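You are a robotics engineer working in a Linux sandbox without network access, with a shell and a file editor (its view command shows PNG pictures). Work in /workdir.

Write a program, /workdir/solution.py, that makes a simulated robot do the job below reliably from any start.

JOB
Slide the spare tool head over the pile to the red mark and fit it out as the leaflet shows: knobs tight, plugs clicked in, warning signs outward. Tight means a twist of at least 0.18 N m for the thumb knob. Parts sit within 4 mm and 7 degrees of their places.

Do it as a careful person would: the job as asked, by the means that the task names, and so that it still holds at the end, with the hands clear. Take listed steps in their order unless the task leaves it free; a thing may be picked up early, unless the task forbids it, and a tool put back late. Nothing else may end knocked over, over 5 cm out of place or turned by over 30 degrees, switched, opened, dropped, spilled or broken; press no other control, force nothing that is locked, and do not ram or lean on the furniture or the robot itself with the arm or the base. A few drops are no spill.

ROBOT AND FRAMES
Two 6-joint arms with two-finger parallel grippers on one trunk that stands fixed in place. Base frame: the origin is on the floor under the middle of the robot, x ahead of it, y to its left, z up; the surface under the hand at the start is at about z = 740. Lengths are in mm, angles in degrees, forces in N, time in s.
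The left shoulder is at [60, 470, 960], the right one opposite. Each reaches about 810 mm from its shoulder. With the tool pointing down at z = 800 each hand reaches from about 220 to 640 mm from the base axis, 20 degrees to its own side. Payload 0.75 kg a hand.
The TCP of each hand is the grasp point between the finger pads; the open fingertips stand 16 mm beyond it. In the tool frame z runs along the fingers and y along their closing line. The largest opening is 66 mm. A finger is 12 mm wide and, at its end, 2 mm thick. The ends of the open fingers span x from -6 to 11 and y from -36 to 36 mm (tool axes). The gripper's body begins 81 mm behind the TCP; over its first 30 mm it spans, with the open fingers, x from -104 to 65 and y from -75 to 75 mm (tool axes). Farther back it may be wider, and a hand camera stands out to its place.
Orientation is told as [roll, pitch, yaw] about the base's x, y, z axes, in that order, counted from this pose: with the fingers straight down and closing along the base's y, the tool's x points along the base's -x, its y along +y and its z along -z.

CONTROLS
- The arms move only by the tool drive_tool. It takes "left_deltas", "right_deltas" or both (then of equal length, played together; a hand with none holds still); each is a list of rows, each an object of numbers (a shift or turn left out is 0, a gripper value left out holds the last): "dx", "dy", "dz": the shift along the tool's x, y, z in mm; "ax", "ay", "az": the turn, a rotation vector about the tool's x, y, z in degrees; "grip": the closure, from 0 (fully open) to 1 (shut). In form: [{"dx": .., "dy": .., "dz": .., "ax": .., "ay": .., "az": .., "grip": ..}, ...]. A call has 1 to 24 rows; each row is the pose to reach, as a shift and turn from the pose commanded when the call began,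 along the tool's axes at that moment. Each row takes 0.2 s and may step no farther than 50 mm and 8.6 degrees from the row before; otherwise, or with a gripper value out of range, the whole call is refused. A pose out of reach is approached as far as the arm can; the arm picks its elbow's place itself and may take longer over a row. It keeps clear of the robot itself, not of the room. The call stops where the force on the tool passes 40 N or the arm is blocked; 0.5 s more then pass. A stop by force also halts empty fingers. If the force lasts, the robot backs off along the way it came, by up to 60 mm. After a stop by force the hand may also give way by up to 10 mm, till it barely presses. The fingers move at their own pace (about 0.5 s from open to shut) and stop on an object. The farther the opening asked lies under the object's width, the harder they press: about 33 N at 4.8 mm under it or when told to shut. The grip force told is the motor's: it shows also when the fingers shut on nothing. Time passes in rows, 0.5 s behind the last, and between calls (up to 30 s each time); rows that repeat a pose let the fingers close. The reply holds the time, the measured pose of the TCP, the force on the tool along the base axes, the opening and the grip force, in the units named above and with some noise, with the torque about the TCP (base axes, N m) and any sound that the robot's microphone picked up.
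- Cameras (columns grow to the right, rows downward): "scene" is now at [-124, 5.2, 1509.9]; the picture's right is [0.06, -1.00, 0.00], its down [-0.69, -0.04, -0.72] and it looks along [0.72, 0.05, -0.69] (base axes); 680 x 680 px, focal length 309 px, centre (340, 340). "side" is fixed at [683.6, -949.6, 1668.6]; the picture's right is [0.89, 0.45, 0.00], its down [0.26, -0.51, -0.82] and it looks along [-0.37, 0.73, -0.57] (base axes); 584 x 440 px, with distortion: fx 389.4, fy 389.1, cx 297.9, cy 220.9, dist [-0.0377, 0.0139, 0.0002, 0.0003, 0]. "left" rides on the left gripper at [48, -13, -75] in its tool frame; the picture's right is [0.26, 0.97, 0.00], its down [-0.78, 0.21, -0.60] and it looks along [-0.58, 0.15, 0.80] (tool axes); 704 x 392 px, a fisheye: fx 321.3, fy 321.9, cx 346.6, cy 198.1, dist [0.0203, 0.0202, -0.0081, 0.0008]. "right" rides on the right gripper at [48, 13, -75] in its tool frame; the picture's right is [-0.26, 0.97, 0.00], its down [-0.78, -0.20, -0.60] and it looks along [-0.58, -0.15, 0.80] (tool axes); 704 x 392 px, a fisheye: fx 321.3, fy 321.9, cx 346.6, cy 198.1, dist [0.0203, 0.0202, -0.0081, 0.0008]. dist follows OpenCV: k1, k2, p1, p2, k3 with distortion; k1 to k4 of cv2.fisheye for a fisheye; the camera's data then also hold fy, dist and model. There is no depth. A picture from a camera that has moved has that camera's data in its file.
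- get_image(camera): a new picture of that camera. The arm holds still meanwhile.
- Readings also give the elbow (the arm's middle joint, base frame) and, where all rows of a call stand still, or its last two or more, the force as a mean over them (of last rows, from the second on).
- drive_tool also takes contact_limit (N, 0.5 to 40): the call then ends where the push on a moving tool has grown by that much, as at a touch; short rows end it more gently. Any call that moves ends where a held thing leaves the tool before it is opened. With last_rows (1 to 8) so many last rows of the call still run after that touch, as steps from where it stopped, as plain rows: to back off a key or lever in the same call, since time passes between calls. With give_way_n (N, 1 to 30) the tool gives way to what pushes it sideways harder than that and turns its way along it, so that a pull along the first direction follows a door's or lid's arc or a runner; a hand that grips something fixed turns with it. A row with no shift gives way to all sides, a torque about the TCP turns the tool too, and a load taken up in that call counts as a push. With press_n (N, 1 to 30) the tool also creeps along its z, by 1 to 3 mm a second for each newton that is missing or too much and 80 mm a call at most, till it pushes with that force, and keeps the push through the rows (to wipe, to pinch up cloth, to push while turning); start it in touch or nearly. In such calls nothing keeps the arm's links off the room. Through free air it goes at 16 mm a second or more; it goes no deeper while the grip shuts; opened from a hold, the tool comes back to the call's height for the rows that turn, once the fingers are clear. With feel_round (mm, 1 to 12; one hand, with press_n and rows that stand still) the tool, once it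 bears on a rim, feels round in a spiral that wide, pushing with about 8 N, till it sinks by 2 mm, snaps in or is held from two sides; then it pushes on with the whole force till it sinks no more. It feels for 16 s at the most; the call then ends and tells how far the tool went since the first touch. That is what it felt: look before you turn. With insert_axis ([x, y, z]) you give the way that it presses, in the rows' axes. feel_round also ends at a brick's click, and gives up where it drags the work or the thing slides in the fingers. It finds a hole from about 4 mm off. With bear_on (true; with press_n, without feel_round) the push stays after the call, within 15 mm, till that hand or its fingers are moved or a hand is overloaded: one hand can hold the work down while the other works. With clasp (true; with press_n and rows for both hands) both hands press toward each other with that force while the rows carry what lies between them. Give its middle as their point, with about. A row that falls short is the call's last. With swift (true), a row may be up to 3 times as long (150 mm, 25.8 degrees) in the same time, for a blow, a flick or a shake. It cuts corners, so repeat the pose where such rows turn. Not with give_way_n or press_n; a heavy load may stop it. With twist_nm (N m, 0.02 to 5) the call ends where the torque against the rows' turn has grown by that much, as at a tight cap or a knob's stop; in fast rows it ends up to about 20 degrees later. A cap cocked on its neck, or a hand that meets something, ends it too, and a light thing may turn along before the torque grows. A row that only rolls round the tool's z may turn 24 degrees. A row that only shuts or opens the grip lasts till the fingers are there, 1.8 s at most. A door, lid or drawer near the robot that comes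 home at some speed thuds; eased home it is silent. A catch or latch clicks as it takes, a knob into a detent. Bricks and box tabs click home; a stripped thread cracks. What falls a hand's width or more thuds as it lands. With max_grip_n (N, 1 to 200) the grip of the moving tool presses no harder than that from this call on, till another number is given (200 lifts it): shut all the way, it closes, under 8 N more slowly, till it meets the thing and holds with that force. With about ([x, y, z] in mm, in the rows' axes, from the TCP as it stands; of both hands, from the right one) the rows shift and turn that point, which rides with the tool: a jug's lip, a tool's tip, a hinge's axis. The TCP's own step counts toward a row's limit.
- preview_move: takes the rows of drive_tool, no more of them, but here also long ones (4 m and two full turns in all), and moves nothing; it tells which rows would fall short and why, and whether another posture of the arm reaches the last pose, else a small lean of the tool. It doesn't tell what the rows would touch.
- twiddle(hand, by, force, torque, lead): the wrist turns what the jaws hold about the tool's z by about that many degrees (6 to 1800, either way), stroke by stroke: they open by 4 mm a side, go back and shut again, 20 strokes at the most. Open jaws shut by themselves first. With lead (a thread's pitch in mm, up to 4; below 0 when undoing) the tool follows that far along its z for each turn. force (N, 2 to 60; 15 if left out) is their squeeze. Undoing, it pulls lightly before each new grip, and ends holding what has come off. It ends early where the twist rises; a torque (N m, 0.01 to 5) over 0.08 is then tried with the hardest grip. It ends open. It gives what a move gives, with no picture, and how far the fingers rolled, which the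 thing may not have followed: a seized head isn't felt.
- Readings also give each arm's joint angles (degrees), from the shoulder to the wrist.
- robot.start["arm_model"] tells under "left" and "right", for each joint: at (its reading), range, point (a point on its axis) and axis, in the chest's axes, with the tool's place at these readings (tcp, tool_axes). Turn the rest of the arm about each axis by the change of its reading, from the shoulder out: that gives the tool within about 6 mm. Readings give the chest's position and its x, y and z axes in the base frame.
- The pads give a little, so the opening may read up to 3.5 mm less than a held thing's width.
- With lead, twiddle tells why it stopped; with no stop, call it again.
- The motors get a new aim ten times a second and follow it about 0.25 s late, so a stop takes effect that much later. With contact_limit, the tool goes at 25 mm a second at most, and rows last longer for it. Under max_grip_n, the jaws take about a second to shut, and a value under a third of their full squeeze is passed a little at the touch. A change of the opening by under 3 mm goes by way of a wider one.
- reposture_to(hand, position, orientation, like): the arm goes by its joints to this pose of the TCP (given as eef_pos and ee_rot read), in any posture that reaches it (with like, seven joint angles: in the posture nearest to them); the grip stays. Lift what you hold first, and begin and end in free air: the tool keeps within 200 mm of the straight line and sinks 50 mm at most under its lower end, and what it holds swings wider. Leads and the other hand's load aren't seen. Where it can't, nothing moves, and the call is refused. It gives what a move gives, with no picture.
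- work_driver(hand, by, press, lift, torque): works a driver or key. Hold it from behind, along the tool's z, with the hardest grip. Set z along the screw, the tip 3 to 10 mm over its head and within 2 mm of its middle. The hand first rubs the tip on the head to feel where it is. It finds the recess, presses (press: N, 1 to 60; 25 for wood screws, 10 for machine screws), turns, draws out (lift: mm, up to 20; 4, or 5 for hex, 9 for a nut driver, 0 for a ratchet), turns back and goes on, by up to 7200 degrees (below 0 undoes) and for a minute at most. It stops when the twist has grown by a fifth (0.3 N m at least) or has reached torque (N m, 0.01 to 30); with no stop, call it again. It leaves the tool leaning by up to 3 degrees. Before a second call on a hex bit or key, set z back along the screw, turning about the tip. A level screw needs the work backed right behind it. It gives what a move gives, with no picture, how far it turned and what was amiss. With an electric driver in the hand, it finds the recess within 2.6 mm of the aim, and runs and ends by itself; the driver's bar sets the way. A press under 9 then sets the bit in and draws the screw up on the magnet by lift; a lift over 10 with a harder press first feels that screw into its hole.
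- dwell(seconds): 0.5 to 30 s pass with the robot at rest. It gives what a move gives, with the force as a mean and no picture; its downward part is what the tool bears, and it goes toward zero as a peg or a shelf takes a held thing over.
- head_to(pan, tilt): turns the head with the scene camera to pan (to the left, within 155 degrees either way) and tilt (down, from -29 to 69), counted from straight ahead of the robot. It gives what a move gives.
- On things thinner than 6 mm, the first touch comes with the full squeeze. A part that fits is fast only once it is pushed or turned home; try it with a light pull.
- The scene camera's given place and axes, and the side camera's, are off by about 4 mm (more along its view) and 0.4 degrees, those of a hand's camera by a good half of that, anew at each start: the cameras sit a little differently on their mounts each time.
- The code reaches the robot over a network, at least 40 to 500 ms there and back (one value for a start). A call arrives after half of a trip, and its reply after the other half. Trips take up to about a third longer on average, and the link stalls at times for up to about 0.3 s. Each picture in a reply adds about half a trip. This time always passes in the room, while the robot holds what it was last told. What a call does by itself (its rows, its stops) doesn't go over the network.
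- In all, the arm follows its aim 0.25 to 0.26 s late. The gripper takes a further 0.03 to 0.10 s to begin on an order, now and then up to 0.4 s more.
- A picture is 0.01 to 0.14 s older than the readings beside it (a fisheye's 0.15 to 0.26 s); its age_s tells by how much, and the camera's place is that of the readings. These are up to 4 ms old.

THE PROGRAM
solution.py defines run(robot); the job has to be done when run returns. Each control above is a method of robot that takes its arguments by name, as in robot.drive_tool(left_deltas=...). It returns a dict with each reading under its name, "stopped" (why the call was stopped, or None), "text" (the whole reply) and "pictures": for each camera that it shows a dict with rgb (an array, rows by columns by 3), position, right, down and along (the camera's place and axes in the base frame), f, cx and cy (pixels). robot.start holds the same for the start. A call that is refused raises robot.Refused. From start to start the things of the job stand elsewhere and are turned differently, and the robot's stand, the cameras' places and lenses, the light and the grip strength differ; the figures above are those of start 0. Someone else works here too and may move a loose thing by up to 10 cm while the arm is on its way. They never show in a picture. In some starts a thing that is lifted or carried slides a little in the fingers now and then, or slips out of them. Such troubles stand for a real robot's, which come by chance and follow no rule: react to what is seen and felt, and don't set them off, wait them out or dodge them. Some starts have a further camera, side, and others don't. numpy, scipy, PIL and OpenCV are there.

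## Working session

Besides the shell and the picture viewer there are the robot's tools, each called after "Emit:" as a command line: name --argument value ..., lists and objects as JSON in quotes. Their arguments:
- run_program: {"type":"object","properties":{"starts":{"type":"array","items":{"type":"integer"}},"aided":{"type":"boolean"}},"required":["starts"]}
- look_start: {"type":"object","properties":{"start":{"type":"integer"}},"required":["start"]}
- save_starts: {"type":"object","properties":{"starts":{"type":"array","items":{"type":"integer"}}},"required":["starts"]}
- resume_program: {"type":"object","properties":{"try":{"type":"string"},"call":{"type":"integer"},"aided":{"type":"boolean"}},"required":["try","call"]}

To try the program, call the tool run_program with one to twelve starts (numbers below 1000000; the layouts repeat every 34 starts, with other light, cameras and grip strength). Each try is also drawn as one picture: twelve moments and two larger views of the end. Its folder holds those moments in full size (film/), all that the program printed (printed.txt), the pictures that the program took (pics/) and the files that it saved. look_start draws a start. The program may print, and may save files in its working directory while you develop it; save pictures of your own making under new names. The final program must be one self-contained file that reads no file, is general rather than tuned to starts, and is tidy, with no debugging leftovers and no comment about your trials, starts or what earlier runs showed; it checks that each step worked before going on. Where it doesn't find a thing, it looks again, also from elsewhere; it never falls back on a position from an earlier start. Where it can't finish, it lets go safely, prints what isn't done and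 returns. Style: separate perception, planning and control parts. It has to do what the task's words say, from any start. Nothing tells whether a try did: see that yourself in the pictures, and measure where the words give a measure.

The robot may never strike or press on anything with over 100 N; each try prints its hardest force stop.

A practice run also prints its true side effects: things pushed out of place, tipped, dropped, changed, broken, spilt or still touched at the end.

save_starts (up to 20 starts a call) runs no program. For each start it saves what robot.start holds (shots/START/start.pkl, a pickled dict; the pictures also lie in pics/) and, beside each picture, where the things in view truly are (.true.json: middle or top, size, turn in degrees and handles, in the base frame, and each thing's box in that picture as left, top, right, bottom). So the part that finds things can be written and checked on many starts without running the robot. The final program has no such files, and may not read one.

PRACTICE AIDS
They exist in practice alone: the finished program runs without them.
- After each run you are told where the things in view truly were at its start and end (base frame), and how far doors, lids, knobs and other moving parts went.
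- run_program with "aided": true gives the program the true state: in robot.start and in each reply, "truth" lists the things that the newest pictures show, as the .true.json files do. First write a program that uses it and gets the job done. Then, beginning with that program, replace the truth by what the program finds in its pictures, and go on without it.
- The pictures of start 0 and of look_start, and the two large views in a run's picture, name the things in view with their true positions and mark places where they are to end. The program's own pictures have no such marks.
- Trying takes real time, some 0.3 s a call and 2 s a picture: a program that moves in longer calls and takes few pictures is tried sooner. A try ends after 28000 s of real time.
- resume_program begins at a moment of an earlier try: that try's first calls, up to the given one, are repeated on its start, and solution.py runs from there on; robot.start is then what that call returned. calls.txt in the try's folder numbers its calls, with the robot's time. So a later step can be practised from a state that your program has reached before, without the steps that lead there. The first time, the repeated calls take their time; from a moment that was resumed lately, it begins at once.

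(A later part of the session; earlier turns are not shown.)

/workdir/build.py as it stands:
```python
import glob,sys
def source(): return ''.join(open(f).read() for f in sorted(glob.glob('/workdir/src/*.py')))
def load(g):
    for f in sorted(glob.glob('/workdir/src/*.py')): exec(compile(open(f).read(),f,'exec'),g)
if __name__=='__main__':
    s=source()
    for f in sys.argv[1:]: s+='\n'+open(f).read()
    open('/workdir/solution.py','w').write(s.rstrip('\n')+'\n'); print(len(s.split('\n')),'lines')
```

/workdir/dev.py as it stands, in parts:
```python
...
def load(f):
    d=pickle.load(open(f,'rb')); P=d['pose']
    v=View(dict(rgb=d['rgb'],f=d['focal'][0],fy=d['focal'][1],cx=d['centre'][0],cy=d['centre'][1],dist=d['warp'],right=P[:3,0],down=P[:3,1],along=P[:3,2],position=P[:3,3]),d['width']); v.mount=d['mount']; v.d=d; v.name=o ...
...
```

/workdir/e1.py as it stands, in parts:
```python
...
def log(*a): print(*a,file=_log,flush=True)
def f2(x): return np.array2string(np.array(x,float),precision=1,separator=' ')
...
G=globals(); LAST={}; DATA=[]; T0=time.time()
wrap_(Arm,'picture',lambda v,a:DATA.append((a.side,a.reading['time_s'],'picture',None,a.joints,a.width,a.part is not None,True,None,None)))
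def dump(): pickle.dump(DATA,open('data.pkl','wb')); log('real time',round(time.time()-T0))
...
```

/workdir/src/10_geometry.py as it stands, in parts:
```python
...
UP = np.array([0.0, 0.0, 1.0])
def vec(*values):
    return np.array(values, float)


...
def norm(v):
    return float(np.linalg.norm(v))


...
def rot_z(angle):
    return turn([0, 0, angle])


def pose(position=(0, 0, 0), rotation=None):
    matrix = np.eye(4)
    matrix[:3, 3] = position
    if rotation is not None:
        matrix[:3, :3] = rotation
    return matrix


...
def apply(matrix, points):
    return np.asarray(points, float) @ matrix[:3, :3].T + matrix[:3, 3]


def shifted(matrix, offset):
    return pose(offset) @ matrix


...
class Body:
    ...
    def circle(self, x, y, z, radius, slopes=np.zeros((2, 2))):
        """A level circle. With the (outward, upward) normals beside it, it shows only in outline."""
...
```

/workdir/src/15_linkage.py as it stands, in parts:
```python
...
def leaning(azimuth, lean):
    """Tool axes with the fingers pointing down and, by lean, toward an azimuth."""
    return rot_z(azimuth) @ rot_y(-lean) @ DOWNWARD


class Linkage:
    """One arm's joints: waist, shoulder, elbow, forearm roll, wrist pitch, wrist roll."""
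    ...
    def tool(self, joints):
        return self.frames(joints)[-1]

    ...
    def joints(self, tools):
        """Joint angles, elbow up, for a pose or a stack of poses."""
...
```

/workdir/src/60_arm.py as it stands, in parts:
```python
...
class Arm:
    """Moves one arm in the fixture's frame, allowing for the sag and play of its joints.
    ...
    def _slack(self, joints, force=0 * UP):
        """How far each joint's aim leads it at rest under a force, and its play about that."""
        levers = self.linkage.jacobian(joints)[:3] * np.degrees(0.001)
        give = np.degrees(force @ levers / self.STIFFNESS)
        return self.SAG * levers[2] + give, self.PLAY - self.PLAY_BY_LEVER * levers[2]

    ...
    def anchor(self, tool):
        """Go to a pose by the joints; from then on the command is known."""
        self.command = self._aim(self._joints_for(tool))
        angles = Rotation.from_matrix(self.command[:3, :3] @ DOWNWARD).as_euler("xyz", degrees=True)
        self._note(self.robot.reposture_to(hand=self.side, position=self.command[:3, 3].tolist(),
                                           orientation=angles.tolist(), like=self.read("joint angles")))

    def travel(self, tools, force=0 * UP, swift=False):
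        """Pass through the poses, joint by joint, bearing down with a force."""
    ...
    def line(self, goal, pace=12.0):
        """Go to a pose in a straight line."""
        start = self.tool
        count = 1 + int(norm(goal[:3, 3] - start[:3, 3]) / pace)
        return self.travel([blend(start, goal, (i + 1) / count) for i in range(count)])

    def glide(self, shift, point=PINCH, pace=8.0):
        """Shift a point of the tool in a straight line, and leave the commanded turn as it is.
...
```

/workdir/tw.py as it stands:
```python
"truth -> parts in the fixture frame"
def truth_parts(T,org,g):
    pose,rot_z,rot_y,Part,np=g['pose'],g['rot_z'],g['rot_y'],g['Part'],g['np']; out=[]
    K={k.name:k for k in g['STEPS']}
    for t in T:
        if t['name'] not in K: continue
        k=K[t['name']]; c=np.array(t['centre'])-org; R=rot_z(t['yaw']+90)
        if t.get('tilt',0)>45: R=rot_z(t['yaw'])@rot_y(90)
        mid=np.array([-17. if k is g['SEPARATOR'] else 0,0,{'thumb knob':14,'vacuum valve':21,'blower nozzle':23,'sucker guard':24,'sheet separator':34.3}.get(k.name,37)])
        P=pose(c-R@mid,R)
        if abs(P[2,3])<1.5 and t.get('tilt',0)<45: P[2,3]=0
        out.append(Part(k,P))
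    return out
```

```bash
cd /workdir && sed -i "s/a.part is not None/getattr(a,'part',None) is not None/g" e1.py && python build.py e1.py e4.py && cat src/70_hand.py e2.py
```

```text
1849 lines


# =============================================================================
# Control: a hand that looks, takes, carries and fits parts
# =============================================================================

SEEN = 0.35                 # the least share of a part's edges that a picture has to bear out
SEARCH = [0 * UP] * 2 + [radius * rot_z(angle)[:, 0] for radius, count in ((1.0, 6), (2.0, 9))
                         for angle in np.arange(count) * 360 / count]


class Lost(Trouble):
    """A part is not where it was believed."""


class Hand(Arm):
    """An arm with its camera and planner, and the part that it holds.

    A place is given as a function that tells its pose, since seats ride with the head.
    """

    def __init__(self, robot, side, bench):
        super().__init__(robot, side)
        self.bench, self.planner = bench, Planner(side, self.calibration, bench)
        self.part, self.hold = None, None       # the held part and its pose in the tool's frame
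        self.held_width = 0.0

    # -- looking and moving about ------------------------------------------------

    def look(self):
        """Take a picture, and learn from the fixture in it where the hand and the head truly are."""
        self._follow()
        view, bench = self.picture(), self.bench
        start, doubt = view.pose, self.calibration.doubt(self.joints)
        view.fit = fit_camera(view, bench.fixture(), bench.part_things(), doubt)
        shift = head_shift(view, bench.head, bench.things()[1:])
        if shift:
            bench.move_head(shift)
            view.pose = start
            view.fit = fit_camera(view, bench.fixture(), bench.part_things(), doubt)
        if view.fit:
            self.calibration.learn(self.joints, view.pose, view.fit.covariance)
            self.drift = view.pose @ inverse(self.calibration.camera(self.joints))
        return view

    def _follow(self):
        if self.part:
            self.part.pose = self.tool @ self.hold

    def go(self, goal):
        """Travel to a pose by a clear way."""
        load = apply(self.hold, self.part.kind.skin) if self.part else None
        route = self.planner.route(self.tool, goal, self.width, self.bench.things(self.part), load)
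        if norm(goal[:3, 3] - self.tool[:3, 3]) > 60:
            self.drift = np.eye(4)
        if not self.travel(route):
            raise Trouble(f"the {self.side} hand was stopped on its way")

    @property
    def rest(self):
        return self.bench.base @ pose((330, self.outward * 500, 1060), leaning(self.outward * 5, 10))

    def park(self):
        if norm(self.tool[:3, 3] - self.rest[:3, 3]) > 40:
            self.go(self.rest)

    def back_off(self, stance):
        """Let go without strain, and draw the open hand away."""
        self._follow()
        self.press(0 * UP, 2)
        self.set_opening(stance.opening)
        self.part = None
        self.line(shifted(self.tool, stance.way_out))

    # -- the head ------------------------------------------------------------------

    def slide(self, stance):
        """Take the head's red handle and move it along its rails to the mark."""
        self.set_opening(stance.opening)
        self.go(stance.outside)
        self.look()
        handle = apply(stance.tool, PINCH)
        handle[1] = apply(self.bench.head, HANDLE)[1]
        self.line(shifted(stance.tool, handle - apply(stance.tool, PINCH)))
        self.settle(handle, PINCH, vec(1, 1, 3))
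        self.set_opening(0, 20)
        start = apply(self.tool, PINCH)
        self.settle(start + (0, self.bench.head_miss, 0), PINCH, vec(3, 0.4, 3))
        self.bench.move_head((apply(self.tool, PINCH) - start)[1])
        self.back_off(stance)
        self.look()

    # -- taking ----------------------------------------------------------------------

    def take(self, part, transfer):
        kind, stance = part.kind, transfer.take
        self.set_opening(stance.opening)
        self.go(stance.outside)
        grasp = inverse(part.pose) @ stance.tool
        self._sight(part, 3.0)
        self.line(part.pose @ grasp)
        try:
            self._sight(part, 1.5)
            self.settle(apply(part.pose @ grasp, PINCH), PINCH, vec(0.7, 0.7, 1.2))
            self.set_opening(0, 200)
            if not -4 < self.width - kind.widths[transfer.grasp] < 2:
                raise Lost(f"the fingers missed the {kind.name}")
        except Trouble:
            self.back_off(stance)
            raise
        self.part, self.hold = part, centred(inverse(self.tool) @ part.pose, kind, transfer.grasp)
        self.held_width = self.width
        self.glide(LIFT * UP)
        self.watch_hold()

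    def _sight(self, part, doubt):
        where, fit = fit_standing(self.look(), part, self.bench.things(part), doubt)
        if fit.support < SEEN:
            raise Lost(f"the {part.kind.name} is not where it was")
        shift = twist_between(part.pose, where) * (1, 1, 0, 0, 0, 1)
        part.pose = nudged(part.pose, shift, part.pose[:3, 3])

    def watch_hold(self):
        """See how the part lies between the fingers."""
        kind, view = self.part.kind, self.look()
        if self.width < self.held_width - min(3.0, 0.6 * self.held_width):
            self.part = None
            raise Lost(f"the {kind.name} slipped out of the {self.side} hand")
        hold, fit = fit_held(view, kind, self.hold, self.bench.things(self.part))
        if fit.support > SEEN:
            self.hold = hold
        self._follow()

    # -- putting ---------------------------------------------------------------------

    def bring(self, place, tool, height):
        """Carry the part till it hangs straight, at a height over its place."""
        kind = self.part.kind
        for _ in range(4):
            goal = shifted(holding(kind, place(), self.hold, tool), height * UP)
            miss = twist_between(self.tool, goal)
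            if norm(miss[:3]) > 30:
                self.go(shifted(goal, 6 * UP))
            elif norm(miss[3:]) > 1.2:
                self.line(shifted(goal, 3 * UP))
            else:
                break
            self.watch_hold()

    def tip_miss(self, place):
        """Where the held part's tip is, from where it is to end."""
        tip = self.part.kind.tip
        return apply(self.tool @ self.hold, tip) - apply(place(), tip)

    def shift_tip(self, place, offset, pace=5):
        return self.glide(offset - self.tip_miss(place), apply(self.hold, self.part.kind.tip), pace)

    def settle_tip(self, place, offset):
        tip = self.part.kind.tip
        return self.settle(apply(place(), tip) + offset, apply(self.hold, tip), vec(0.35, 0.35, 1.2))

    def stand(self, spot, stance):
        """Stand the part on the table."""
        self.bring(lambda: spot, stance.tool, 6)
        self.settle_tip(lambda: spot, 3 * UP)
        self.shift_tip(lambda: spot, -2 * UP, pace=2)
        part = self.part
        self.back_off(stance)
        part.pose = pose(part.pose[:3, 3] * (1, 1, 0), aligning(part.pose[:3, 2], UP) @ part.pose[:3, :3])

    def enter(self, place, stance):
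        """Set the part's tip into its hole, or onto its stud. Returns the offset that did it."""
        kind = self.part.kind
        depth = min(6.0, kind.entry - kind.short + 1)

        def before():
            return shifted(place() @ kind.slant, kind.lead_in)

        for attempt, aside in enumerate(SEARCH):
            over = (kind.entry + 3) * UP + aside
            goal = holding(kind, before(), self.hold, stance.tool)
            if attempt == 0 or norm(twist_between(self.tool, goal)[3:]) > 2.5:
                if attempt:
                    self.shift_tip(place, over + kind.lead_in)
                self.bring(before, stance.tool, kind.entry + 4)
            self.settle_tip(place, over)
            self.watch_hold()
            self.settle_tip(place, over)
            self.shift_tip(place, (kind.entry - depth) * UP + aside, pace=2.5)
            self.watch_hold()
            if self.tip_miss(place)[2] < kind.entry - depth / 2:
                return self.tip_miss(place) * (1, 1, 0)
            self.shift_tip(place, over + UP)
        raise Trouble(f"the {kind.name} did not go in")

    def fit(self, seat, stance):
        """Put the held part into one of its seats on the head, and let it go."""
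        part, kind = self.part, self.part.kind

        def place():
            return self.bench.seat(kind, seat)

        self.clicked = False
        aside = self.enter(place, stance)
        while self.tip_miss(place)[2] > kind.short + 1.5 and not self.clicked:
            height = self.tip_miss(place)[2]
            self.shift_tip(place, max(kind.short, height - 15) * UP + aside)
            if self.tip_miss(place)[2] > height - 1:
                break
        if kind.clicks and not self.clicked:
            self.click_in()
        self.watch_hold()
        self.back_off(stance)
        part.pose, part.seat = shifted(place(), THREAD * UP * (kind is KNOB)), seat

    def click_in(self):
        for force in (6, 12, 18, 24):
            self.press(-force * UP)
            if self.clicked:
                break

    # -- tightening ------------------------------------------------------------------

    def tighten(self, knob, stroke):
        """Turn a knob down its stud, stroke by stroke, till it takes the twist."""
        planned, middle = knob.pose[:3, 3].copy(), len(stroke.tools) // 2

        def path():
            return pose(knob.pose[:3, 3] - planned) @ stroke.tools

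        self.set_opening(stroke.OPENING)
        self.go(shifted(path()[middle], 25 * UP))
        self.look()
        self.line(path()[middle])
        self.travel(path()[middle::-1])
        for _ in range(3 + int(2000 / stroke.sweep)):
            where, fit = fit_seated(self.look(), knob, self.bench.things(knob))
            knob.pose[2, 3] = where[2, 3]
            axis = PINCH * (0, 0, 1)
            self.settle(apply(path()[0], axis), axis, vec(0.6, 0.6, 1.2))
            self.set_opening(0, 14)
            idle = self.twist
            sinks = np.arange(len(stroke.tools)) * stroke.STEP / 360 * KNOB_PITCH
            room = max(0.0, knob.pose[2, 3] - self.bench.seat(KNOB, knob.seat)[2, 3])
            helix = [shifted(tool, -min(sink, room) * UP) for tool, sink in zip(path(), sinks)]
            for k in range(1, len(helix), 10):
                self.travel(helix[k:k + 10], force=-2 * UP)
                log('    stroke', k, round(self.twist - idle, 2), self.read('moment'), self.read('wrist_force'), f2(apply(self.tool, axis) - apply(path()[0], axis)))
                twist = self.twist - idle
                if abs(twist) > 0.25:
                    break
            knob.pose[2, 3] -= min(sinks[-1], room)
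            self.set_opening(stroke.OPENING)
            if abs(twist) > 0.25:
                break
            self.travel(path()[::-1])
        self.line(shifted(self.tool, 30 * UP))
        return abs(twist) > 0.25
def run(robot):
    B,H,org=setup(robot); P=[h.planner for h in H.values()]; S={'last':None}
    def use(side):
        a=H[side]
        if S['last'] not in (None,a): S['last'].park()
        S['last']=a; return a
    def slide():
        t=plan_slide(P,B.head_miss); use(t.side).slide(t.take)
    try:
      for k in STEPS:
        for _ in k.seats:
            if abs(B.head_miss)>2.5: slide()
            r=plan_step(P,k)
            if not r: log('no plan',k.name); break
            part,n,ts=r
            while True:
                t=ts[0]; a=use(t.side); log('==',k.name,n,t.side,len(ts),'lean',round(angle_between(t.take.tool[:3,2],-UP)),round(angle_between(t.put.tool[:3,2],-UP)),'t',a.reading['time_s'])
                a.take(part,t)
                if len(ts)==1: break
                a.stand(t.place,t.put); log(truth_now(a,org,[k.name])); ts=plan_delivery(P,part,n)[0]
            a.fit(n,t.put); fit_seated(a.look(),part,B.things(part)); log('  ',truth_now(a,org,[k.name,'spare tool head']))
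            if k is KNOB:
                st=plan_stroke(P,part); log('  stroke',st.side,st.lean,st.sweep); a=use(st.side); log('  tight',a.tighten(part,st),truth_now(a,org,[k.name,'spare tool head','sheet separator']))
      S['last'].park()
    except Exception: log(traceback.format_exc())
    dump()
```

Emit:
run_program --starts '[10]' --aided true

```text
start 10: the program ran to its end; ended at 364 s after 232 calls; force stops 0; side effects: none; picture: runs/025_start10/film.png
truly, at the start (base frame, mm): lifting sucker middle [322.0, 340.0, 777.0], turned 90.0 degrees; forwarding sucker middle [534.0, 221.0, 777.0], turned 113.0 degrees; sheet separator middle [514.0, -511.0, 774.0], turned 38.0 degrees; rear guide middle [495.0, -290.0, 777.0], turned -90.0 degrees; lifting sucker middle [332.0, 148.0, 777.0], turned -138.0 degrees; forwarding sucker middle [455.0, 494.0, 777.0], turned 134.0 degrees; sheet separator middle [333.0, -161.0, 774.0], turned -176.0 degrees; rear guide middle [495.0, -380.0, 777.0], turned -90.0 degrees; sucker guard middle [565.0, -335.0, 764.0], turned -90.0 degrees; blower nozzle middle [291.0, 268.0, 763.0], turned -2.0 degrees; thumb knob middle [640.0, -373.0, 754.0], turned -20.0 degrees; blower nozzle middle [391.0, 182.0, 763.0], turned -4.0 degrees; thumb knob middle [396.0, -297.0, 754.0], turned 36.0 degrees; vacuum valve middle [330.0, -21.0, 761.0], turned -146.0 degrees; spare tool head middle [489.0, 21.0, 836.0], slid to 0.0 (shut 0.0, open 40.0)
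truly, at the end (base frame, mm): lifting sucker middle [322.0, 340.0, 777.0], turned 90.0 degrees; forwarding sucker middle [534.0, 221.0, 777.0], turned 113.0 degrees; sheet separator middle [514.0, -511.0, 774.0], turned 38.0 degrees; rear guide middle [495.0, -290.0, 777.0], turned -90.0 degrees; lifting sucker middle [332.0, 148.0, 777.0], turned -138.0 degrees; forwarding sucker middle [455.0, 494.0, 777.0], turned 134.0 degrees; sheet separator middle [333.0, -161.0, 774.0], turned -176.0 degrees; rear guide middle [495.0, -380.0, 777.0], turned -90.0 degrees; sucker guard middle [565.0, -335.0, 764.0], turned -90.0 degrees; blower nozzle middle [291.0, 268.0, 763.0], turned -2.0 degrees; thumb knob middle [640.0, -373.0, 754.0], turned -20.0 degrees; blower nozzle middle [391.0, 182.0, 763.0], turned -4.0 degrees; thumb knob middle [396.0, -297.0, 754.0], turned 36.0 degrees; vacuum valve middle [330.0, -21.0, 761.0], turned -146.0 degrees; red ink can middle [850.0, 510.0, 786.0], turned -101.0 degrees; pack of springs middle [860.0, 370.0, 760.0], turned -82.0 degrees
truly, parts that move: spare tool head slides from 0 (shut) to 40 (open) mm: 0 at the start, 0 to 0 on the way, 0 at the end
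```

```bash
cd /workdir && cat runs/025_start10/log.txt; cat runs/025_start10/printed.txt | tail -5
```

```text
left 420 10 412 lat [2.06 1.32 0.78 0.8  0.91] max [3.21 2.16 1.15 1.16 1.41] z [1.35 1.53 1.5  0.51 0.59] bias [-0.08  0.12 -0.04  0.1  -0.15 -0.07]
left 560 15 527 lat [1.43 0.95 0.42 0.92 0.86] max [2.24 1.38 0.58 1.13 1.05] z [1.88 1.15 0.27 0.69 0.34] bias [-0.04  0.09 -0.01 -0.02 -0.14  0.01]
left 660 35 556 lat [1.55 1.05 1.37 0.8  0.92] max [2.59 1.27 2.33 1.21 1.15] z [1.92 0.79 2.29 0.53 0.71] bias [-0.04  0.27 -0.09  0.13 -0.14 -0.08]
left 640 22 579 lat [1.93 1.79 0.97 1.42 1.36] max [2.6  2.15 1.34 1.89 2.07] z [1.75 1.62 0.96 0.63 1.56] bias [-0.    0.36 -0.5  -0.05  0.28  0.03]
right 420 10 411 lat [1.3  1.17 0.5  0.81 0.99] max [1.97 1.74 0.65 1.12 1.34] z [1.18 0.75 0.5  0.97 1.48] bias [-0.14  0.06  0.09  0.16 -0.14 -0.17]
right 560 15 528 lat [1.51 1.19 1.   0.88 0.85] max [2.31 1.47 1.27 1.31 1.26] z [0.44 0.77 0.78 0.4  1.31] bias [-0.01  0.19 -0.25 -0.23  0.2  -0.05]
right 660 35 559 lat [1.85 1.81 0.47 0.71 1.29] max [2.71 2.76 0.88 1.15 1.61] z [1.7  3.17 0.71 1.47 2.87] bias [ 0.04 -0.02  0.07  0.07 -0.22  0.23]
right 640 22 581 lat [2.37 1.2  1.3  1.42 1.16] max [2.85 1.63 1.77 2.16 1.58] z [1.33 2.33 1.64 1.59 1.52] bias [ 0.04  0.04 -0.18 -0.2   0.19  0.24]
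True 9.300000000000011 [-1.    0.   -2.1   0.01  0.14  0.1 ]
```

```bash
cd /workdir && cat src/20_models.py src/22_fixture.py src/24_parts.py src/30_bench.py
```

```text
# =============================================================================
# Models: the hand, the fixture and the parts
# =============================================================================

OPENING = 66.0
PINCH = vec(2.5, 0, 6)          # the middle of the pads, in the tool's frame


def make_finger():
    """The finger on the tool's +y side, at an opening of 0."""
    finger = Body(3.0)
    finger.hull(vec((7.7, 0.3, 15.6), (-2, 0.2, 15.2), (7.5, 1.2, 15.6), (-2, 1.2, 15.2),
                    (19, 5.8, -40), (19.2, 24.3, -40), (-27, 7, -52), (-23, 25, -42),
                    (19, 8, -60), (19, 26, -60), (-22, 8, -60), (-22, 26, -60)), "dark")
    finger.hull(vec(*[(x, y, z) for x, z in ((18, -39), (25, -45), (27.3, -51), (25, -57), (18, -61))
                      for y in (1.7 - 0.103 * z, 26.2)]), "dark")
    finger.box((-21, 19), (8, 26.2), (-82, -60), "dark", edges=False)
    finger.lines([(19, 5.8, -39.7), (7.7, 0.3, 15.6), (-2, 0.2, 15.0), (-25.5, 6.7, -48.5)])
    finger.lines([(7.5, 1.1, 15.8), (19.2, 24.3, -40)])
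    return finger


def make_palm():
    """The left gripper's body with its two cameras; the right one is its mirror image."""
    palm = Body(10.0)
    palm.hull(vec(*[(x, side * y, z) for x, y in ((21, 75), (-27, 75), (-37, 20))
                    for side in (1, -1) for z in (-101, -80)]), "dark")
    palm.hull(vec(*[(x, y, z) for x, z in ((20, -100), (42, -79), (55, -69), (65, -83), (52, -94))
                    for y in (-25, -4)]), "dark")
    palm.hull(vec(*[(x, y, z) for x, z in ((-30, -112), (-64, -117), (-103, -101), (-112, -123),
                                           (-70, -143), (-30, -130)) for y in (-22, 22)]), "dark")
    palm.box((-32, 20), (-22, 22), (-150, -101), "dark").box((-26, 26), (-27, 27), (-215, -150), "dark")
    return palm


FINGER = make_finger()
FINGER_SKIN = FINGER.skin(6.0)
PALM_SKINS = {"left": make_palm().skin(11.0)}
PALM_SKINS["right"] = PALM_SKINS["left"] * (1, -1, 1)


def fingers_at(tool, width):
    """Both fingers as (body, pose); the second one is the mirror image of the first."""
    return [(FINGER, tool @ pose((0, side * width / 2, 0), np.diag([1, side, 1]))) for side in (1, -1)]


def finger_skins(width):
    return np.vstack([apply(where, FINGER_SKIN) for _, where in fingers_at(np.eye(4), width)])


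# The fixture, about the table point under the head. The frame and the racks are
# given about the head's first place, with x ahead and y to the left.
TRAVEL = 40.0                   # of the head, toward -y, from its first place to the mark
PLATE_TOP, CARRIAGE_TOP, STUD_TOP = 100.0, 111.9, 115.0
HANDLE = vec(46, 30, 138)


def make_head():
    head = Body(4.0)
    head.box((-70, 15.9), (-140, 140), (86, PLATE_TOP), "plate")
    head.box((16, 78.8), (-54.9, 54.9), (86, CARRIAGE_TOP), "plate", edges=False)
    head.rectangle((16, 78.8), (-54.9, 54.9), CARRIAGE_TOP).circle(46, -30, CARRIAGE_TOP, 4.3)
    head.lines([(70.3, 4, 114.6), (84.8, 0, 114.6), (70.3, -4, 114.6)], True)
    head.lathe([(7, CARRIAGE_TOP, "steel"), (7, 122.2, "steel"), (10.1, 122.2, "red"), (11.9, 126.3, "red"),
                (11.9, 147.6, "red"), (8.9, 152.2, "red")], *HANDLE[:2])
    for side in (1, -1):
        for x, y, radius in ((-8, 74, 13.4), (-10, 24, 10.4), (-58, 22, 4.3)):
            head.circle(x, side * y, PLATE_TOP, radius)
        head.rectangle((-20.9, -11.1), (side * 112.1, side * 133.9), PLATE_TOP)
        head.lathe([(2.4, PLATE_TOP, "steel"), (2.4, STUD_TOP, "steel")], -58.1, side * 86)
        clip = [(-36 + x, side * y) for x, y in ((-7.4, 38.2), (-2.8, 38.2), (-2.8, 46.3), (2.8, 46.3),
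                                                 (2.8, 38.2), (7.4, 38.2), (7.4, 50.9), (-7.4, 50.9))]
        for a, b in ((0, 2), (3, 5), (7, 3), (2, 6)):
            head.box(*zip(clip[a], clip[b]), (PLATE_TOP, 113.9), "dark", edges=False)
        for z in (PLATE_TOP, 113.9):
            head.lines([(*corner, z) for corner in clip], True)
        for corner in clip:
            head.lines([(*corner, PLATE_TOP), (*corner, 113.9)])
    return head


def make_frame():
    frame, middle = Body(9.0), -TRAVEL / 2

    def across(half):
        return middle - half, middle + half

    frame.box((-89.5, 95.5), across(204), (0, 9.8), "grey")
    frame.box((-64.9, 50.6), across(170), (9.8, 45.6), "paper")
    frame.box((78.3, 100.3), across(198.1), (108, 112.6), "paper")
    for side in (1, -1):
        frame.box((18.8, 99.3), (middle + side * 182.7, middle + side * 197.3), (9.8, 107.2), "grey")
    for x in (31, 62):
        frame.box((x - 5, x + 5), across(182), (91, 101), "steel", edges=False)
    frame.step = 4.0
    return frame.lines([(99.5, 9 - TRAVEL, 112.8), (83.3, -TRAVEL, 112.8), (99.5, -9 - TRAVEL, 112.8)])


def make_racks():
    racks = Body(9.0)
    racks.box((-20, 100), (-440.2, -270.2), (0, 15.5), "wood")
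    racks.box((-130.2, 89.4), (230.2, 400.4), (0, 27.7), "wood")
    return racks


HEAD, FRAME, RACKS = make_head(), make_frame(), make_racks()

# Room that the hand keeps out of: about the leaflet, and (in the base frame) the robot's trunk.
LEAFLET = Body(10.0).hull(vec(*[(x, y, z) for y in (-350, 170)
                                for x, z in ((150, 0), (290, 265), (430, 0))]), "paper")
TRUNK = Body(10.0).box((-200, 125), (-650, 650), (840, 925), "dark", edges=False)
TRUNK.box((-200, 200), (-160, 160), (0, 880), "dark", edges=False)


class Kind:
    """A sort of part. Its frame has the origin at its foot and z along its upright axis."""

    def __init__(self, name, body, seats, entry, grasps, folds, short=0.0, relay=3.0, tip=0.0,
                 lead_in=0.0, slant=0.0, clicks=False):
        self.name, self.body, self.skin = name, body, body.skin(5.0)
        self.seats = [pose(seat) for seat in seats]     # its places on the head
        self.entry = entry          # height over its place at which it is just clear
        self.tip = tip * UP         # the point that meets the hole or the stud
        self.lead_in = vec(-lead_in, 0, 0)      # where it comes down, before its place
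        self.slant = nudged(np.eye(4), vec(0, 0, 0, 0, slant, 0), self.tip)     # as it is held on its way in
        self.short = short          # height over its place at which it may be let go
        self.clicks = clicks
        self.relay = relay          # the cost of standing it on the table on its way
        self.grasps = np.array([tool for tool, _, _ in grasps])
        self.widths, self.costs = (np.array([grasp[i] for grasp in grasps]) for i in (1, 2))
        self.symmetries = np.array([pose(rotation=rot_z(360 * i / folds)) for i in range(folds)])
        self.round = folds > 2
        self.height = body.corners[:, 2].max()
        self.middle = body.middle


def pinches(point, width, azimuth=0, leans=range(-60, 81, 10), best=20, cost=0.0, rolls=(0,)):
    """Grasps about a point of a part, as (tool pose, width, cost)."""
    grasps = []
    for lean, roll in itertools.product(leans, rolls):
        axes = leaning(azimuth, lean) @ turn([roll, 0, 0])
        price = cost + abs(lean - best) / 40 + max(0, lean - 45) / 15 + (lean < 0) + abs(roll) / 4
        grasps.append((pose(point - axes @ PINCH, axes), width, price))
    return grasps


def pair(x, y, z):
    return [(x, -y, z), (x, y, z)]


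def make_sucker(name, cup, shank, flange, grip, colours, place):
    shell, band, rubber = colours
    body = Body(2.0).lathe([
        (cup, 0, rubber), (cup, 0.9, rubber), (4, 5.7, "brass"), (4, 12.5, shell),
        (shank - 4.25, 12.5, shell), (shank, 17.6, shell), (shank, 46.8, shell), (flange, 46.8, shell),
        (flange, 49.9, shell), (flange - 0.75, 50.6, shell), (grip, 50.6, shell), (grip, 63.9, band),
        (grip, 69, shell), (grip, 71.6, shell), (grip - 1, 72.9, shell), (4.1, 73.4, "brass")])
    return Kind(name, body, pair(*place, PLATE_TOP - 46.8), 46.8, pinches(vec(0, 0, 63), 2 * grip), 36)


def make_plug(name, stem, radius, spot, colour, places):
    top = stem + 22.4
    body = Body(1.5).lathe([
        (2.6, 0, "bronze"), (3.9, 2.3, "bronze"), (3.9, stem, colour), (radius, stem, colour),
        (radius, top - 1.75, colour), (radius - 1.1, top, colour), (spot, top + 0.35, "dark")])
    return Kind(name, body, [vec(*place) - stem * UP for place in places], stem,
                pinches(vec(0, 0, stem + 14), 2 * radius), 36, relay=8, clicks=True)


KNOB_GRIP, KNOB_PITCH, THREAD = vec(0, 0, 22), 2.0, 6.8     # THREAD: its way from first bite to seat


def make_knob():
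    body = Body(1.5).lathe([(10, 0, "dark"), (10, 4.2, "dark"), (7.5, 4.2, "dark"), (7.5, 15.2, "dark"),
                            (15, 15.2, "dark"), (15, 25.7, "dark"), (13, 28.3, "lid")])
    return Kind("thumb knob", body, pair(-58.1, 86, PLATE_TOP + 3.2), STUD_TOP - PLATE_TOP - 3.2,
                pinches(KNOB_GRIP, 30, best=10), 36, short=THREAD)


def make_separator():
    body = Body(2.5)
    for xs, zs in (((-16.2, 10.9), (65.1, 68.6)), ((-16.2, -13.1), (7.1, 65.1)), ((-44.7, -13.1), (5, 7.1))):
        body.box(xs, (-11.85, 11.85), zs, "yellow", edges=False)
    body.strip([(10.9, 65.1), (10.9, 68.6), (-16.2, 68.6), (-16.2, 7.1), (-44.7, 7.1), (-44.7, 5),
                (-13.1, 5), (-13.1, 65.1)], 11.85).circle(0, 0, 68.6, 3.9)
    body.box((-44.3, -9.6), (-13, 13), (0, 5), "dark").lathe([(9.4, 8.6, "dark"), (9.4, 15.8, "dark")], -34, 0)
    body.lines([(-16.3, y, z) for y, z in ((3.1, 22.2), (3.1, 54.8), (-3.1, 54.8), (-3.1, 22.2))], True)
    grasps = pinches(vec(-14, 0, 71), 24, best=25) + pinches(vec(-12, 0, 72), 24, 180, best=0, cost=1)
    return Kind("sheet separator", body, pair(-58.1, 86, PLATE_TOP - 65.3), STUD_TOP - PLATE_TOP,
                grasps, 1, short=7, tip=65.3, lead_in=14, slant=2.5)


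def make_guide():
    body = Body(2.5).box((-8.6, 8.6), (-12.6, 12.6), (52.1, 73.1), "dark")
    body.box((-3.75, 3.75), (-9.6, 9.6), (0, 52.1), "dark")
    grasps = (pinches(vec(0, 0, 66), 25.5, rolls=(0, -5, 5))
              + pinches(vec(0, 0, 66), 17.5, 90, rolls=(0, -5, 5)))
    return Kind("rear guide", body, pair(-16, 123, PLATE_TOP - 52.1), 52.1, grasps, 2, short=4, relay=8)


def make_guard():
    body = Body(3.0).box((-1.9, 1.9), (-44.9, 44.9), (0, 47), "dark")
    for side in (1, -1):
        body.lines([(-2, side * y, z) for y, z in
                    ((6.1, 15.4), (32.1, 15.4), (32.1, 42.9), (6.1, 42.9))], True)
    grasps = [grasp for azimuth in (90, -90) for y in (0, -20, 20) for grasp in
              pinches(vec(0, y, 43), 4, azimuth, cost=abs(y) / 20, rolls=(0, -5, 5))]
    return Kind("sucker guard", body, [(-36, 0, PLATE_TOP)], 13.9, grasps, 1)


SEPARATOR, KNOB, GUIDE, GUARD = make_separator(), make_knob(), make_guide(), make_guard()
FORWARDER = make_sucker("forwarding sucker", 12, 12.5, 17, 11.7, ("pale", "green", "green"), (-8, 74))
LIFTER = make_sucker("lifting sucker", 9, 9.45, 14, 8.65, ("dark", "dark", "dark"), (-10, 24))
VALVE = make_plug("vacuum valve", 19.4, 12.1, 7.4, "blue", [(46, -30, CARRIAGE_TOP)])
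NOZZLE = make_plug("blower nozzle", 23.7, 8.05, 4.9, "brass", pair(-58, 22, PLATE_TOP))
GRIP = Kind("red handle", Body(3).lathe([(12, -15, "red"), (12, 12, "red")]), [], 0, pinches(0 * UP, 24), 36)

# The leaflet's steps after the slide, in its order.
STEPS = [SEPARATOR, KNOB, LIFTER, FORWARDER, VALVE, NOZZLE, GUARD, GUIDE]


class Part:
    """One part, with the best belief of its pose."""

    def __init__(self, kind, where):
        self.kind, self.pose = kind, where
        self.seat = None            # the number of its place, once it is fitted

    @property
    def thing(self):
        return self.kind.body, self.pose

    @property
    def middle(self):
        return apply(self.pose, self.kind.middle)

    @property
    def tilt(self):
        return angle_between(self.pose[:3, 2], UP)


class Bench:
    """What is known of the work, in the fixture's frame. A thing is a (body, pose)."""

    def __init__(self, base):
        self.base = base            # the robot's base
        self.head = np.eye(4)
        self.parts = []

    def fixture(self):
        return [(HEAD, self.head), (FRAME, np.eye(4)), (RACKS, np.eye(4))]

    def part_things(self, *but):
        return [part.thing for part in self.parts if part not in but]

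    def things(self, *but):
        return self.fixture() + self.part_things(*but)

    def move_head(self, distance):
        """The head has moved along its rails, and the fitted parts with it."""
        self.head = shifted(self.head, (0, distance, 0))
        for part in self.parts:
            if part.seat is not None:
                part.pose = shifted(part.pose, (0, distance, 0))

    @property
    def head_miss(self):
        """What the head has to move along y to stand at the mark."""
        return -TRAVEL - self.head[1, 3]

    def seat(self, kind, number):
        return self.head @ kind.seats[number]

    def loose(self, kind):
        return [part for part in self.parts if part.kind is kind and part.seat is None]

    def free_seats(self, kind):
        taken = [part.seat for part in self.parts if part.kind is kind]
        return [number for number in range(len(kind.seats)) if number not in taken]
```

```bash
cd /workdir && cat > e4.py <<'EOF'
def run(robot):
    rng=np.random.default_rng(1); A=[Arm(robot,s) for s in('left','right')]; tip=vec(-15,0,55); OUT=[]
    for a,sg in zip(A,(1,-1)):
      a.anchor(pose((400,sg*470,1000),leaning(0,10)))
      for D,lean,z in((480,10,900),(560,15,900),(660,35,900)):
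        for rep in range(3):
            T=pose((60+D*np.cos(np.radians(15)),sg*(470+D*np.sin(np.radians(15))),z),leaning(sg*15+rng.uniform(-25,25),lean))
            a.travel([shifted(T,(-20,0,40)),shifted(T,8*UP)]); g=apply(T,tip)+np.r_[rng.normal(size=2),0]; Rz=rot_z(sg*15)
            row=[]
            for h in(6,3,3,.5,.5,-2,-5,-8):
                j0=a.joints; b0=a.bias.copy(); t0=a.reading['time_s']
                a.glide(g+h*UP-apply(a.tool,tip),tip,3); e=apply(a.tool,tip)-g-h*UP
                OUT.append(dict(side=a.side,j0=j0,j1=a.joints,cmd=a.linkage.joints(a.command),slack=a._slack(a.joints),bias=b0,t0=t0,t1=a.reading['time_s'],e=e@Rz,h=h,D=D,rep=rep))
                row.append(f2(e@Rz))
            log(a.side,D,' '.join(row))
    pickle.dump(OUT,open('out.pkl','wb'))
EOF
python build.py e1.py e4.py
```

```text
1848 lines
```

Emit:
run_program --starts '[10]' --aided true

```text
start 10: the program ran to its end; ended at 200 s after 164 calls; force stops 0; side effects: none; picture: runs/026_start10/film.png
truly, at the start (base frame, mm): lifting sucker middle [322.0, 340.0, 777.0], turned 90.0 degrees; forwarding sucker middle [534.0, 221.0, 777.0], turned 113.0 degrees; sheet separator middle [514.0, -511.0, 774.0], turned 38.0 degrees; rear guide middle [495.0, -290.0, 777.0], turned -90.0 degrees; lifting sucker middle [332.0, 148.0, 777.0], turned -138.0 degrees; forwarding sucker middle [455.0, 494.0, 777.0], turned 134.0 degrees; sheet separator middle [333.0, -161.0, 774.0], turned -176.0 degrees; rear guide middle [495.0, -380.0, 777.0], turned -90.0 degrees; sucker guard middle [565.0, -335.0, 764.0], turned -90.0 degrees; blower nozzle middle [291.0, 268.0, 763.0], turned -2.0 degrees; thumb knob middle [640.0, -373.0, 754.0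], turned -20.0 degrees; blower nozzle middle [391.0, 182.0, 763.0], turned -4.0 degrees; thumb knob middle [396.0, -297.0, 754.0], turned 36.0 degrees; vacuum valve middle [330.0, -21.0, 761.0], turned -146.0 degrees; spare tool head middle [489.0, 21.0, 836.0], slid to 0.0 (shut 0.0, open 40.0)
truly, at the end (base frame, mm): lifting sucker middle [322.0, 340.0, 777.0], turned 90.0 degrees; forwarding sucker middle [534.0, 221.0, 777.0], turned 113.0 degrees; sheet separator middle [514.0, -511.0, 774.0], turned 38.0 degrees; rear guide middle [495.0, -290.0, 777.0], turned -90.0 degrees; lifting sucker middle [332.0, 148.0, 777.0], turned -138.0 degrees; forwarding sucker middle [455.0, 494.0, 777.0], turned 134.0 degrees; sheet separator middle [333.0, -161.0, 774.0], turned -176.0 degrees; rear guide middle [495.0, -380.0, 777.0], turned -90.0 degrees; sucker guard middle [565.0, -335.0, 764.0], turned -90.0 degrees; blower nozzle middle [291.0, 268.0, 763.0], turned -2.0 degrees; thumb knob middle [640.0, -373.0, 754.0], turned -20.0 degrees; blower nozzle middle [391.0, 182.0, 763.0], turned -4.0 degrees; thumb knob middle [396.0, -297.0, 754.0], turned 36.0 degrees; vacuum valve middle [330.0, -21.0, 761.0], turned -146.0 degrees; pack of circlips middle [850.0, -530.0, 760.0], turned -112.0 degrees; red ink can middle [850.0, 510.0, 786.0], turned -101.0 degrees
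truly, parts that move: spare tool head slides from 0 (shut) to 40 (open) mm: 0 at the start, 0 to 0 on the way, 0 at the end
```

```bash
cd /workdir && cat runs/026_start10/log.txt; python - <<'EOF'
import pickle,numpy as np
np.set_printoptions(suppress=True,precision=2,linewidth=170)
O=pickle.load(open('/workdir/runs/026_start10/out.pkl','rb'))
for o in O[24:48]:
    lead,play=o['slack']; print(o['h'],round(o['t1']-o['t0'],1),'dq',o['j1']-o['j0'],'str/play',(o['cmd']-lead-o['j1'])/play)
EOF
```

```text
left 480 [ 0.  -0.6  0.9] [-0.9 -0.7  0. ] [ 0.4 -0.6 -0.5] [-0.9 -0.3 -0.7] [ 0.6 -0.2  0.2] [-0.7  0.2 -0.4] [-0.3 -0.9 -0.7] [ 0.2  0.6 -0. ]
left 480 [ 0.7 -0.6  0.9] [-1.2 -0.1 -1.8] [-0.1  0.   0.4] [ 0.2 -0.2  0.9] [-0.3 -0.1 -0.2] [0.5 0.2 0.6] [ 0.5 -0.6 -0. ] [-0.5  0.3 -0.5]
left 480 [-0.8  0.6 -1.3] [ 0.2 -1.  -0.3] [1.  0.4 0.8] [-1.4 -0.1 -1. ] [ 0.9  0.3 -0.1] [0.6 0.2 0.9] [-0.5  0.3 -0.6] [-0.3 -0.8 -1.7]
left 560 [-0.5  1.   0.9] [-0.2 -0.5  0.1] [-0.3  0.6  0.2] [ 0.1 -0.2  0.6] [0.  0.2 0.2] [-1.2  0.2 -1.8] [ 0.8  0.1 -0.2] [-0.6 -0.6 -1.2]
left 560 [0.1 0.3 0.7] [ 0.4 -1.3  0.4] [ 0.4  0.3 -0.7] [ 0.8 -0.4  1. ] [-0.1  0.1 -0.2] [-1.2 -0.1 -1.4] [ 0.5 -0.3  0. ] [-0.6  0.9 -0.9]
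left 560 [ 0.4 -0.1  1.7] [-2.2 -0.1 -2.4] [0.5 1.1 0.2] [-1.  -0.2 -0.8] [-1.1  0.3 -1.1] [ 2.1 -0.5  1.1] [-0.5 -0.3 -0.5] [-0.   0.1 -0.1]
left 660 [ 0.  -0.6  3.1] [0.6 1.9 0.4] [ 0.2 -0.6 -0.2] [0.5 0.4 1. ] [ 0.3 -0.   0.7] [ 0.8 -1.3  1.4] [-0.2  1.7 -0.1] [-0.2 -0.7 -1.5]
left 660 [-0.2 -1.5 -0.2] [-1.1  0.6 -2.3] [-1.  -0.7 -1.5] [0.6 0.7 1.1] [-0.4 -0.1 -0.7] [-0.5  0.9 -0.2] [-0.7 -0.3 -1.5] [-0.3  1.  -0.1]
left 660 [0.9 0.1 1.9] [-0.8 -0.1 -1.3] [-0.4  0.  -0.8] [ 0.5 -0.1  1.7] [-0.5  0.6 -1.5] [-0.3 -0.2 -0.3] [1.2 0.7 1.8] [ 0.1 -1.   0.5]
right 480 [ 0.6 -0.2  0.7] [-1.3 -0.2 -0.8] [0.  0.6 0.3] [ 0.2 -0.5 -0.2] [-0.2 -0.3  0.3] [1.2 0.1 1.3] [-0.2 -0.9 -0.1] [-0.1  0.3 -0. ]
right 480 [-0.4 -1.8 -0.8] [-0.7  0.8 -0.7] [0.6 0.3 1.2] [ 0.1 -1.4  0.3] [-0.1  0.2  0.1] [ 0.4 -0.9 -0.3] [-0.6 -0.1 -1.5] [ 0.3 -0.  -0.6]
right 480 [0.3 0.6 0.1] [-0.5 -0.  -1.1] [ 0.5 -0.1 -0.2] [-0.2  0.8 -0.4] [ 0.  -1.9  0.2] [0.6 1.4 1.5] [-0.8 -0.6 -0.4] [-0.2  0.8  0.7]
right 560 [ 0.2 -0.5 -0.3] [ 0.7 -0.3  0.9] [-0.4  0.3 -0.6] [-0.1 -0.7  0.2] [-0.2  0.6 -0.3] [ 0.4 -0.4  0.4] [-0.2  0.1  0.1] [ 0.3 -0.9  0.3]
right 560 [ 0.3 -0.9  0.3] [-0.8  0.7 -0.8] [-0.5 -0.7 -1.3] [1.  0.6 1.8] [-0.8  0.  -1.2] [-0.8 -0.2 -0.8] [0.5 0.3 0.8] [ 0.  -1.1  0.3]
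right 560 [ 1.2 -1.4  0.9] [-0.8  1.7 -0.8] [-0.8 -1.2 -0.7] [0.4 0.2 0.1] [-0.3 -0.7 -0.1] [0.1 0.9 0.1] [ 0.8 -0.6  1.4] [0.2 0.7 0.4]
right 660 [-0.7 -1.  -2.3] [-0.1  0.4 -0.9] [-1.  -2.  -1.4] [0.3 1.6 3.4] [ 1.1 -1.6  0.1] [-0.   0.1  0.4] [0.3 0.1 0.1] [-0.1  0.3  0.5]
right 660 [-0.6 -0.3 -1.9] [-0.7  0.1 -3.6] [-0.3 -0.8 -0. ] [0.  1.  0.5] [-0.4 -0.8 -1.3] [-0.5  0.8 -0.9] [-0.4 -0.4 -0.9] [-1.2  1.3 -1.7]
right 660 [ 0.4 -2.6  1.1] [0.1 1.7 1.1] [-0.9 -1.2 -2. ] [-1.2  0.9 -1.2] [ 0.8 -0.6 -0.4] [0.3 0.7 0.3] [ 0.2 -1.8  0.5] [-0.1  1.1 -0.4]
6 1.2 dq [ 0.36 -0.02  0.01 -0.19  0.89  0.34] str/play [ 0.51 -0.71  0.86 -0.83  0.23  0.85]
3 1.3 dq [-0.18 -0.05  0.92  0.   -1.24  0.01] str/play [-0.92 -0.02  0.76 -0.66 -1.16 -0.59]
3 1.0 dq [ 0.12 -0.   -0.01 -0.03  0.03  0.12] str/play [ 0.76  0.73 -0.75 -1.32 -1.19  1.2 ]
0.5 1.0 dq [-0.07  0.02  0.44 -0.05 -0.67  0.1 ] str/play [-1.18  0.16  1.08 -0.52 -1.71 -1.15]
0.5 1.1 dq [ 0.04  0.    0.08 -0.02 -0.07  0.05] str/play [ 0.68  0.2   1.13 -1.24 -1.83  0.84]
-2 1.0 dq [-0.01 -0.02  0.93 -0.03 -0.91  0.01] str/play [-1.38  0.33  0.42 -0.57 -1.17 -0.9 ]
-5 1.0 dq [-0.04  0.4  -0.42  0.06 -0.13 -0.07] str/play [-1.21  1.09 -1.03 -0.96 -0.95 -0.57]
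-8 1.0 dq [-0.05  0.04  0.7  -0.08 -0.61  0.07] str/play [-1.03  0.26  0.55 -0.69 -1.12 -0.55]
6 1.2 dq [-0.13 -0.04  0.74 -0.04 -1.   -0.08] str/play [-2.07  0.6   0.72  1.89 -1.23 -2.16]
3 1.2 dq [-0.21  0.    0.74  0.09 -1.07 -0.22] str/play [-1.19  0.81  0.75  1.18 -0.97 -1.04]
3 1.1 dq [ 0.17  0.22 -0.22 -0.01  0.21  0.17] str/play [ 0.3   1.01 -0.92  0.38  0.69  0.49]
0.5 1.0 dq [-0.07  0.05  0.09 -0.   -0.24 -0.06] str/play [-1.4   0.59  1.4   1.1  -1.65 -1.19]
0.5 1.0 dq [ 0.06 -0.03  0.27 -0.04 -0.13  0.19] str/play [ 0.37  0.47  1.2   0.46 -1.14  0.14]
-2 1.1 dq [-0.01 -0.09  0.91 -0.04 -0.92  0.04] str/play [-1.53  0.8   0.45  1.41 -0.78 -1.98]
-5 1.0 dq [-0.02  0.45 -0.47  0.01  0.02 -0.02] str/play [ 0.21  1.17 -0.99  0.75  0.52 -0.2 ]
-8 1.2 dq [ 0.09  0.    0.78  0.06 -0.79  0.09] str/play [ 0.01  0.78  0.54 -0.02 -0.74  0.  ]
6 1.3 dq [-0.02  0.05  0.09  0.02  0.06 -0.02] str/play [-0.23  0.02  1.92 -0.88 -2.5   0.53]
3 1.2 dq [ 0.02 -0.06  1.49 -0.09 -1.33 -0.02] str/play [ 0.    0.27  0.93 -0.45 -2.03  1.07]
3 1.2 dq [ 0.09  0.09 -0.57  0.07  0.07  0.05] str/play [ 0.66  0.86 -0.39 -1.37 -0.46  2.01]
0.5 1.1 dq [-0.09 -0.04  0.72 -0.09 -0.58 -0.04] str/play [-1.25  0.5   1.1   0.17 -2.19 -0.29]
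0.5 1.0 dq [ 0.06  0.    0.05 -0.02 -0.06  0.07] str/play [ 0.5   1.1  -1.23 -0.56 -0.22  1.56]
-2 1.0 dq [-0.09  0.52 -0.79  0.02  0.08 -0.1 ] str/play [-1.09  0.95 -0.35  0.18 -0.53 -0.16]
-5 1.3 dq [ 0.02 -0.02  0.88  0.   -0.56  0.02] str/play [ 0.93  0.4   1.   -0.79 -1.96  2.06]
-8 1.0 dq [ 0.05 -0.06  0.73 -0.04 -1.08  0.08] str/play [ 0.78  0.72  0.74 -0.61 -1.31  1.88]
```

```bash
cd /workdir && cat > j6.py <<'EOF'
import pickle,numpy as np,build
build.load(globals())
np.set_printoptions(suppress=True,precision=2,linewidth=170)
O=pickle.load(open('/workdir/runs/026_start10/out.pkl','rb'))
E=np.array([o['e'] for o in O]); print(E.std(0),[np.corrcoef(E[1:,i],E[:-1,i])[0,1] for i in range(3)])
L=Linkage((60,470,960)); tip=vec(-15,0,55)
def test(g,ps=1,cr=1,decay=1):
    R=[]; b=np.zeros(6); side=None
    for o in O:
        if o['side']!=side: b=np.zeros(6); side=o['side']
        if o['h']==6: b=b*decay
        lead,play=o['slack']; play=play*ps; mid=o['cmd']-lead-b
        j=o['j0']; rest=(j+(mid-j)*Arm.CREEP*cr).clip(mid-play,mid+play)
        e=apply(L.tool(o['j1']),tip)-apply(L.tool(rest),tip); R.append(e)
        miss=rest-o['j1']; st=mid-o['j1']
        b=b+(g*miss*(np.abs(mid-rest)>.99*play)).clip(st-play if g>.9 else -9,st+play if g>.9 else 9)
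    R=np.array(R); return np.sqrt((R[:,:2]**2).sum(1).mean()),R[:,2].std()
for g in(0,.1,.2,.3,.45,.6,1): print(g,[np.round(test(g,ps),2) for ps in(.7,.85,1,1.15)])
for cr in (0,1,2,3,4): print(cr,np.round(test(.2,1,cr),2))
best=None
from scipy.optimize import minimize
f=lambda p:test(p[0],p[1:7],p[7:13])[0]+.2*test(p[0],p[1:7],p[7:13])[1]
r=minimize(f,np.r_[.2,np.ones(12)],method='Powell',options=dict(maxfev=500)); print(r.x,test(r.x[0],r.x[1:7],r.x[7:13]))
EOF
python j6.py
```

```text
[0.65 0.79 1.04] [np.float64(-0.23712821872172912), np.float64(-0.6215356743078067), np.float64(-0.06213777649220424)]
0 [array([1.02, 1.96]), array([1.03, 1.52]), array([1.15, 1.21]), array([1.32, 1.14])]
0.1 [array([0.96, 1.34]), array([0.88, 1.18]), array([0.94, 1.17]), array([1.12, 1.22])]
0.2 [array([0.98, 1.36]), array([0.89, 1.18]), array([0.94, 1.15]), array([1.12, 1.22])]
0.3 [array([1.  , 1.41]), array([0.9 , 1.19]), array([0.96, 1.15]), array([1.14, 1.23])]
0.45 [array([1.03, 1.49]), array([0.92, 1.22]), array([1.  , 1.17]), array([1.21, 1.27])]
0.6 [array([1.08, 1.55]), array([0.96, 1.26]), array([1.05, 1.2 ]), array([1.28, 1.33])]
1 [array([1.2 , 1.77]), array([1.08, 1.42]), array([1.3 , 1.36]), array([1.48, 1.49])]
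0 [0.94 1.17]
1 [0.94 1.15]
2 [0.94 1.12]
3 [0.93 1.1 ]
4 [0.96 1.12]
[ 0.18  0.77  0.98  0.98  0.37  0.98  3.15  4.42  4.33  1.   10.01  0.05  0.73] (np.float64(0.8110547471479217), np.float64(1.1096663622537122))
```

```bash
cd /workdir && cat > j7.py <<'EOF'
import pickle,numpy as np,build
build.load(globals())
np.set_printoptions(suppress=True,precision=2,linewidth=170)
O=pickle.load(open('/workdir/runs/026_start10/out.pkl','rb'))
L=Linkage((60,470,960))
rows=[]
for p,o in zip(O,O[1:]):
    if o['h']==6: continue
    d=L.tool(o['cmd'])[:3,3]-L.tool(p['cmd'])[:3,3]
    rows.append((norm(d),(o['cmd']-p['cmd'])[0],(o['j1']-o['j0'])[0],(o['cmd']-o['j1'])[0],(o['cmd']-p['cmd'])[5],(o['j1']-o['j0'])[5],(o['cmd']-o['j1'])[5],norm(o['e'][:2])))
R=np.array(rows)
for lo,hi in((0,2),(2,3),(3,4),(4,6),(6,9),(9,30)):
    m=(R[:,0]>=lo)&(R[:,0]<hi); print(lo,hi,m.sum(),np.sqrt((R[m,-1]**2).mean()))
import cv2
im=np.full((500,1000,3),255,np.uint8)
for k,(a,b) in enumerate(((2,3),(5,6))):
    cv2.line(im,(250+500*k,0),(250+500*k,500),(200,200,200)); cv2.line(im,(0,250),(1000,250),(200,200,200))
    for i,r in enumerate(R): cv2.circle(im,(int(250+500*k+r[a]*700),int(250-r[b]*500)),3,(255,0,0) if i<63 else (0,0,255),-1)
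cv2.imwrite('v/a.png',im)
EOF
python j7.py
```

```text
0 2 3 0.5565447530057188
2 3 3 0.8263363081942768
3 4 6 1.0859673634263871
4 6 59 0.9877449145051282
6 9 50 1.0598047713948502
9 30 5 0.9253302966201428
```

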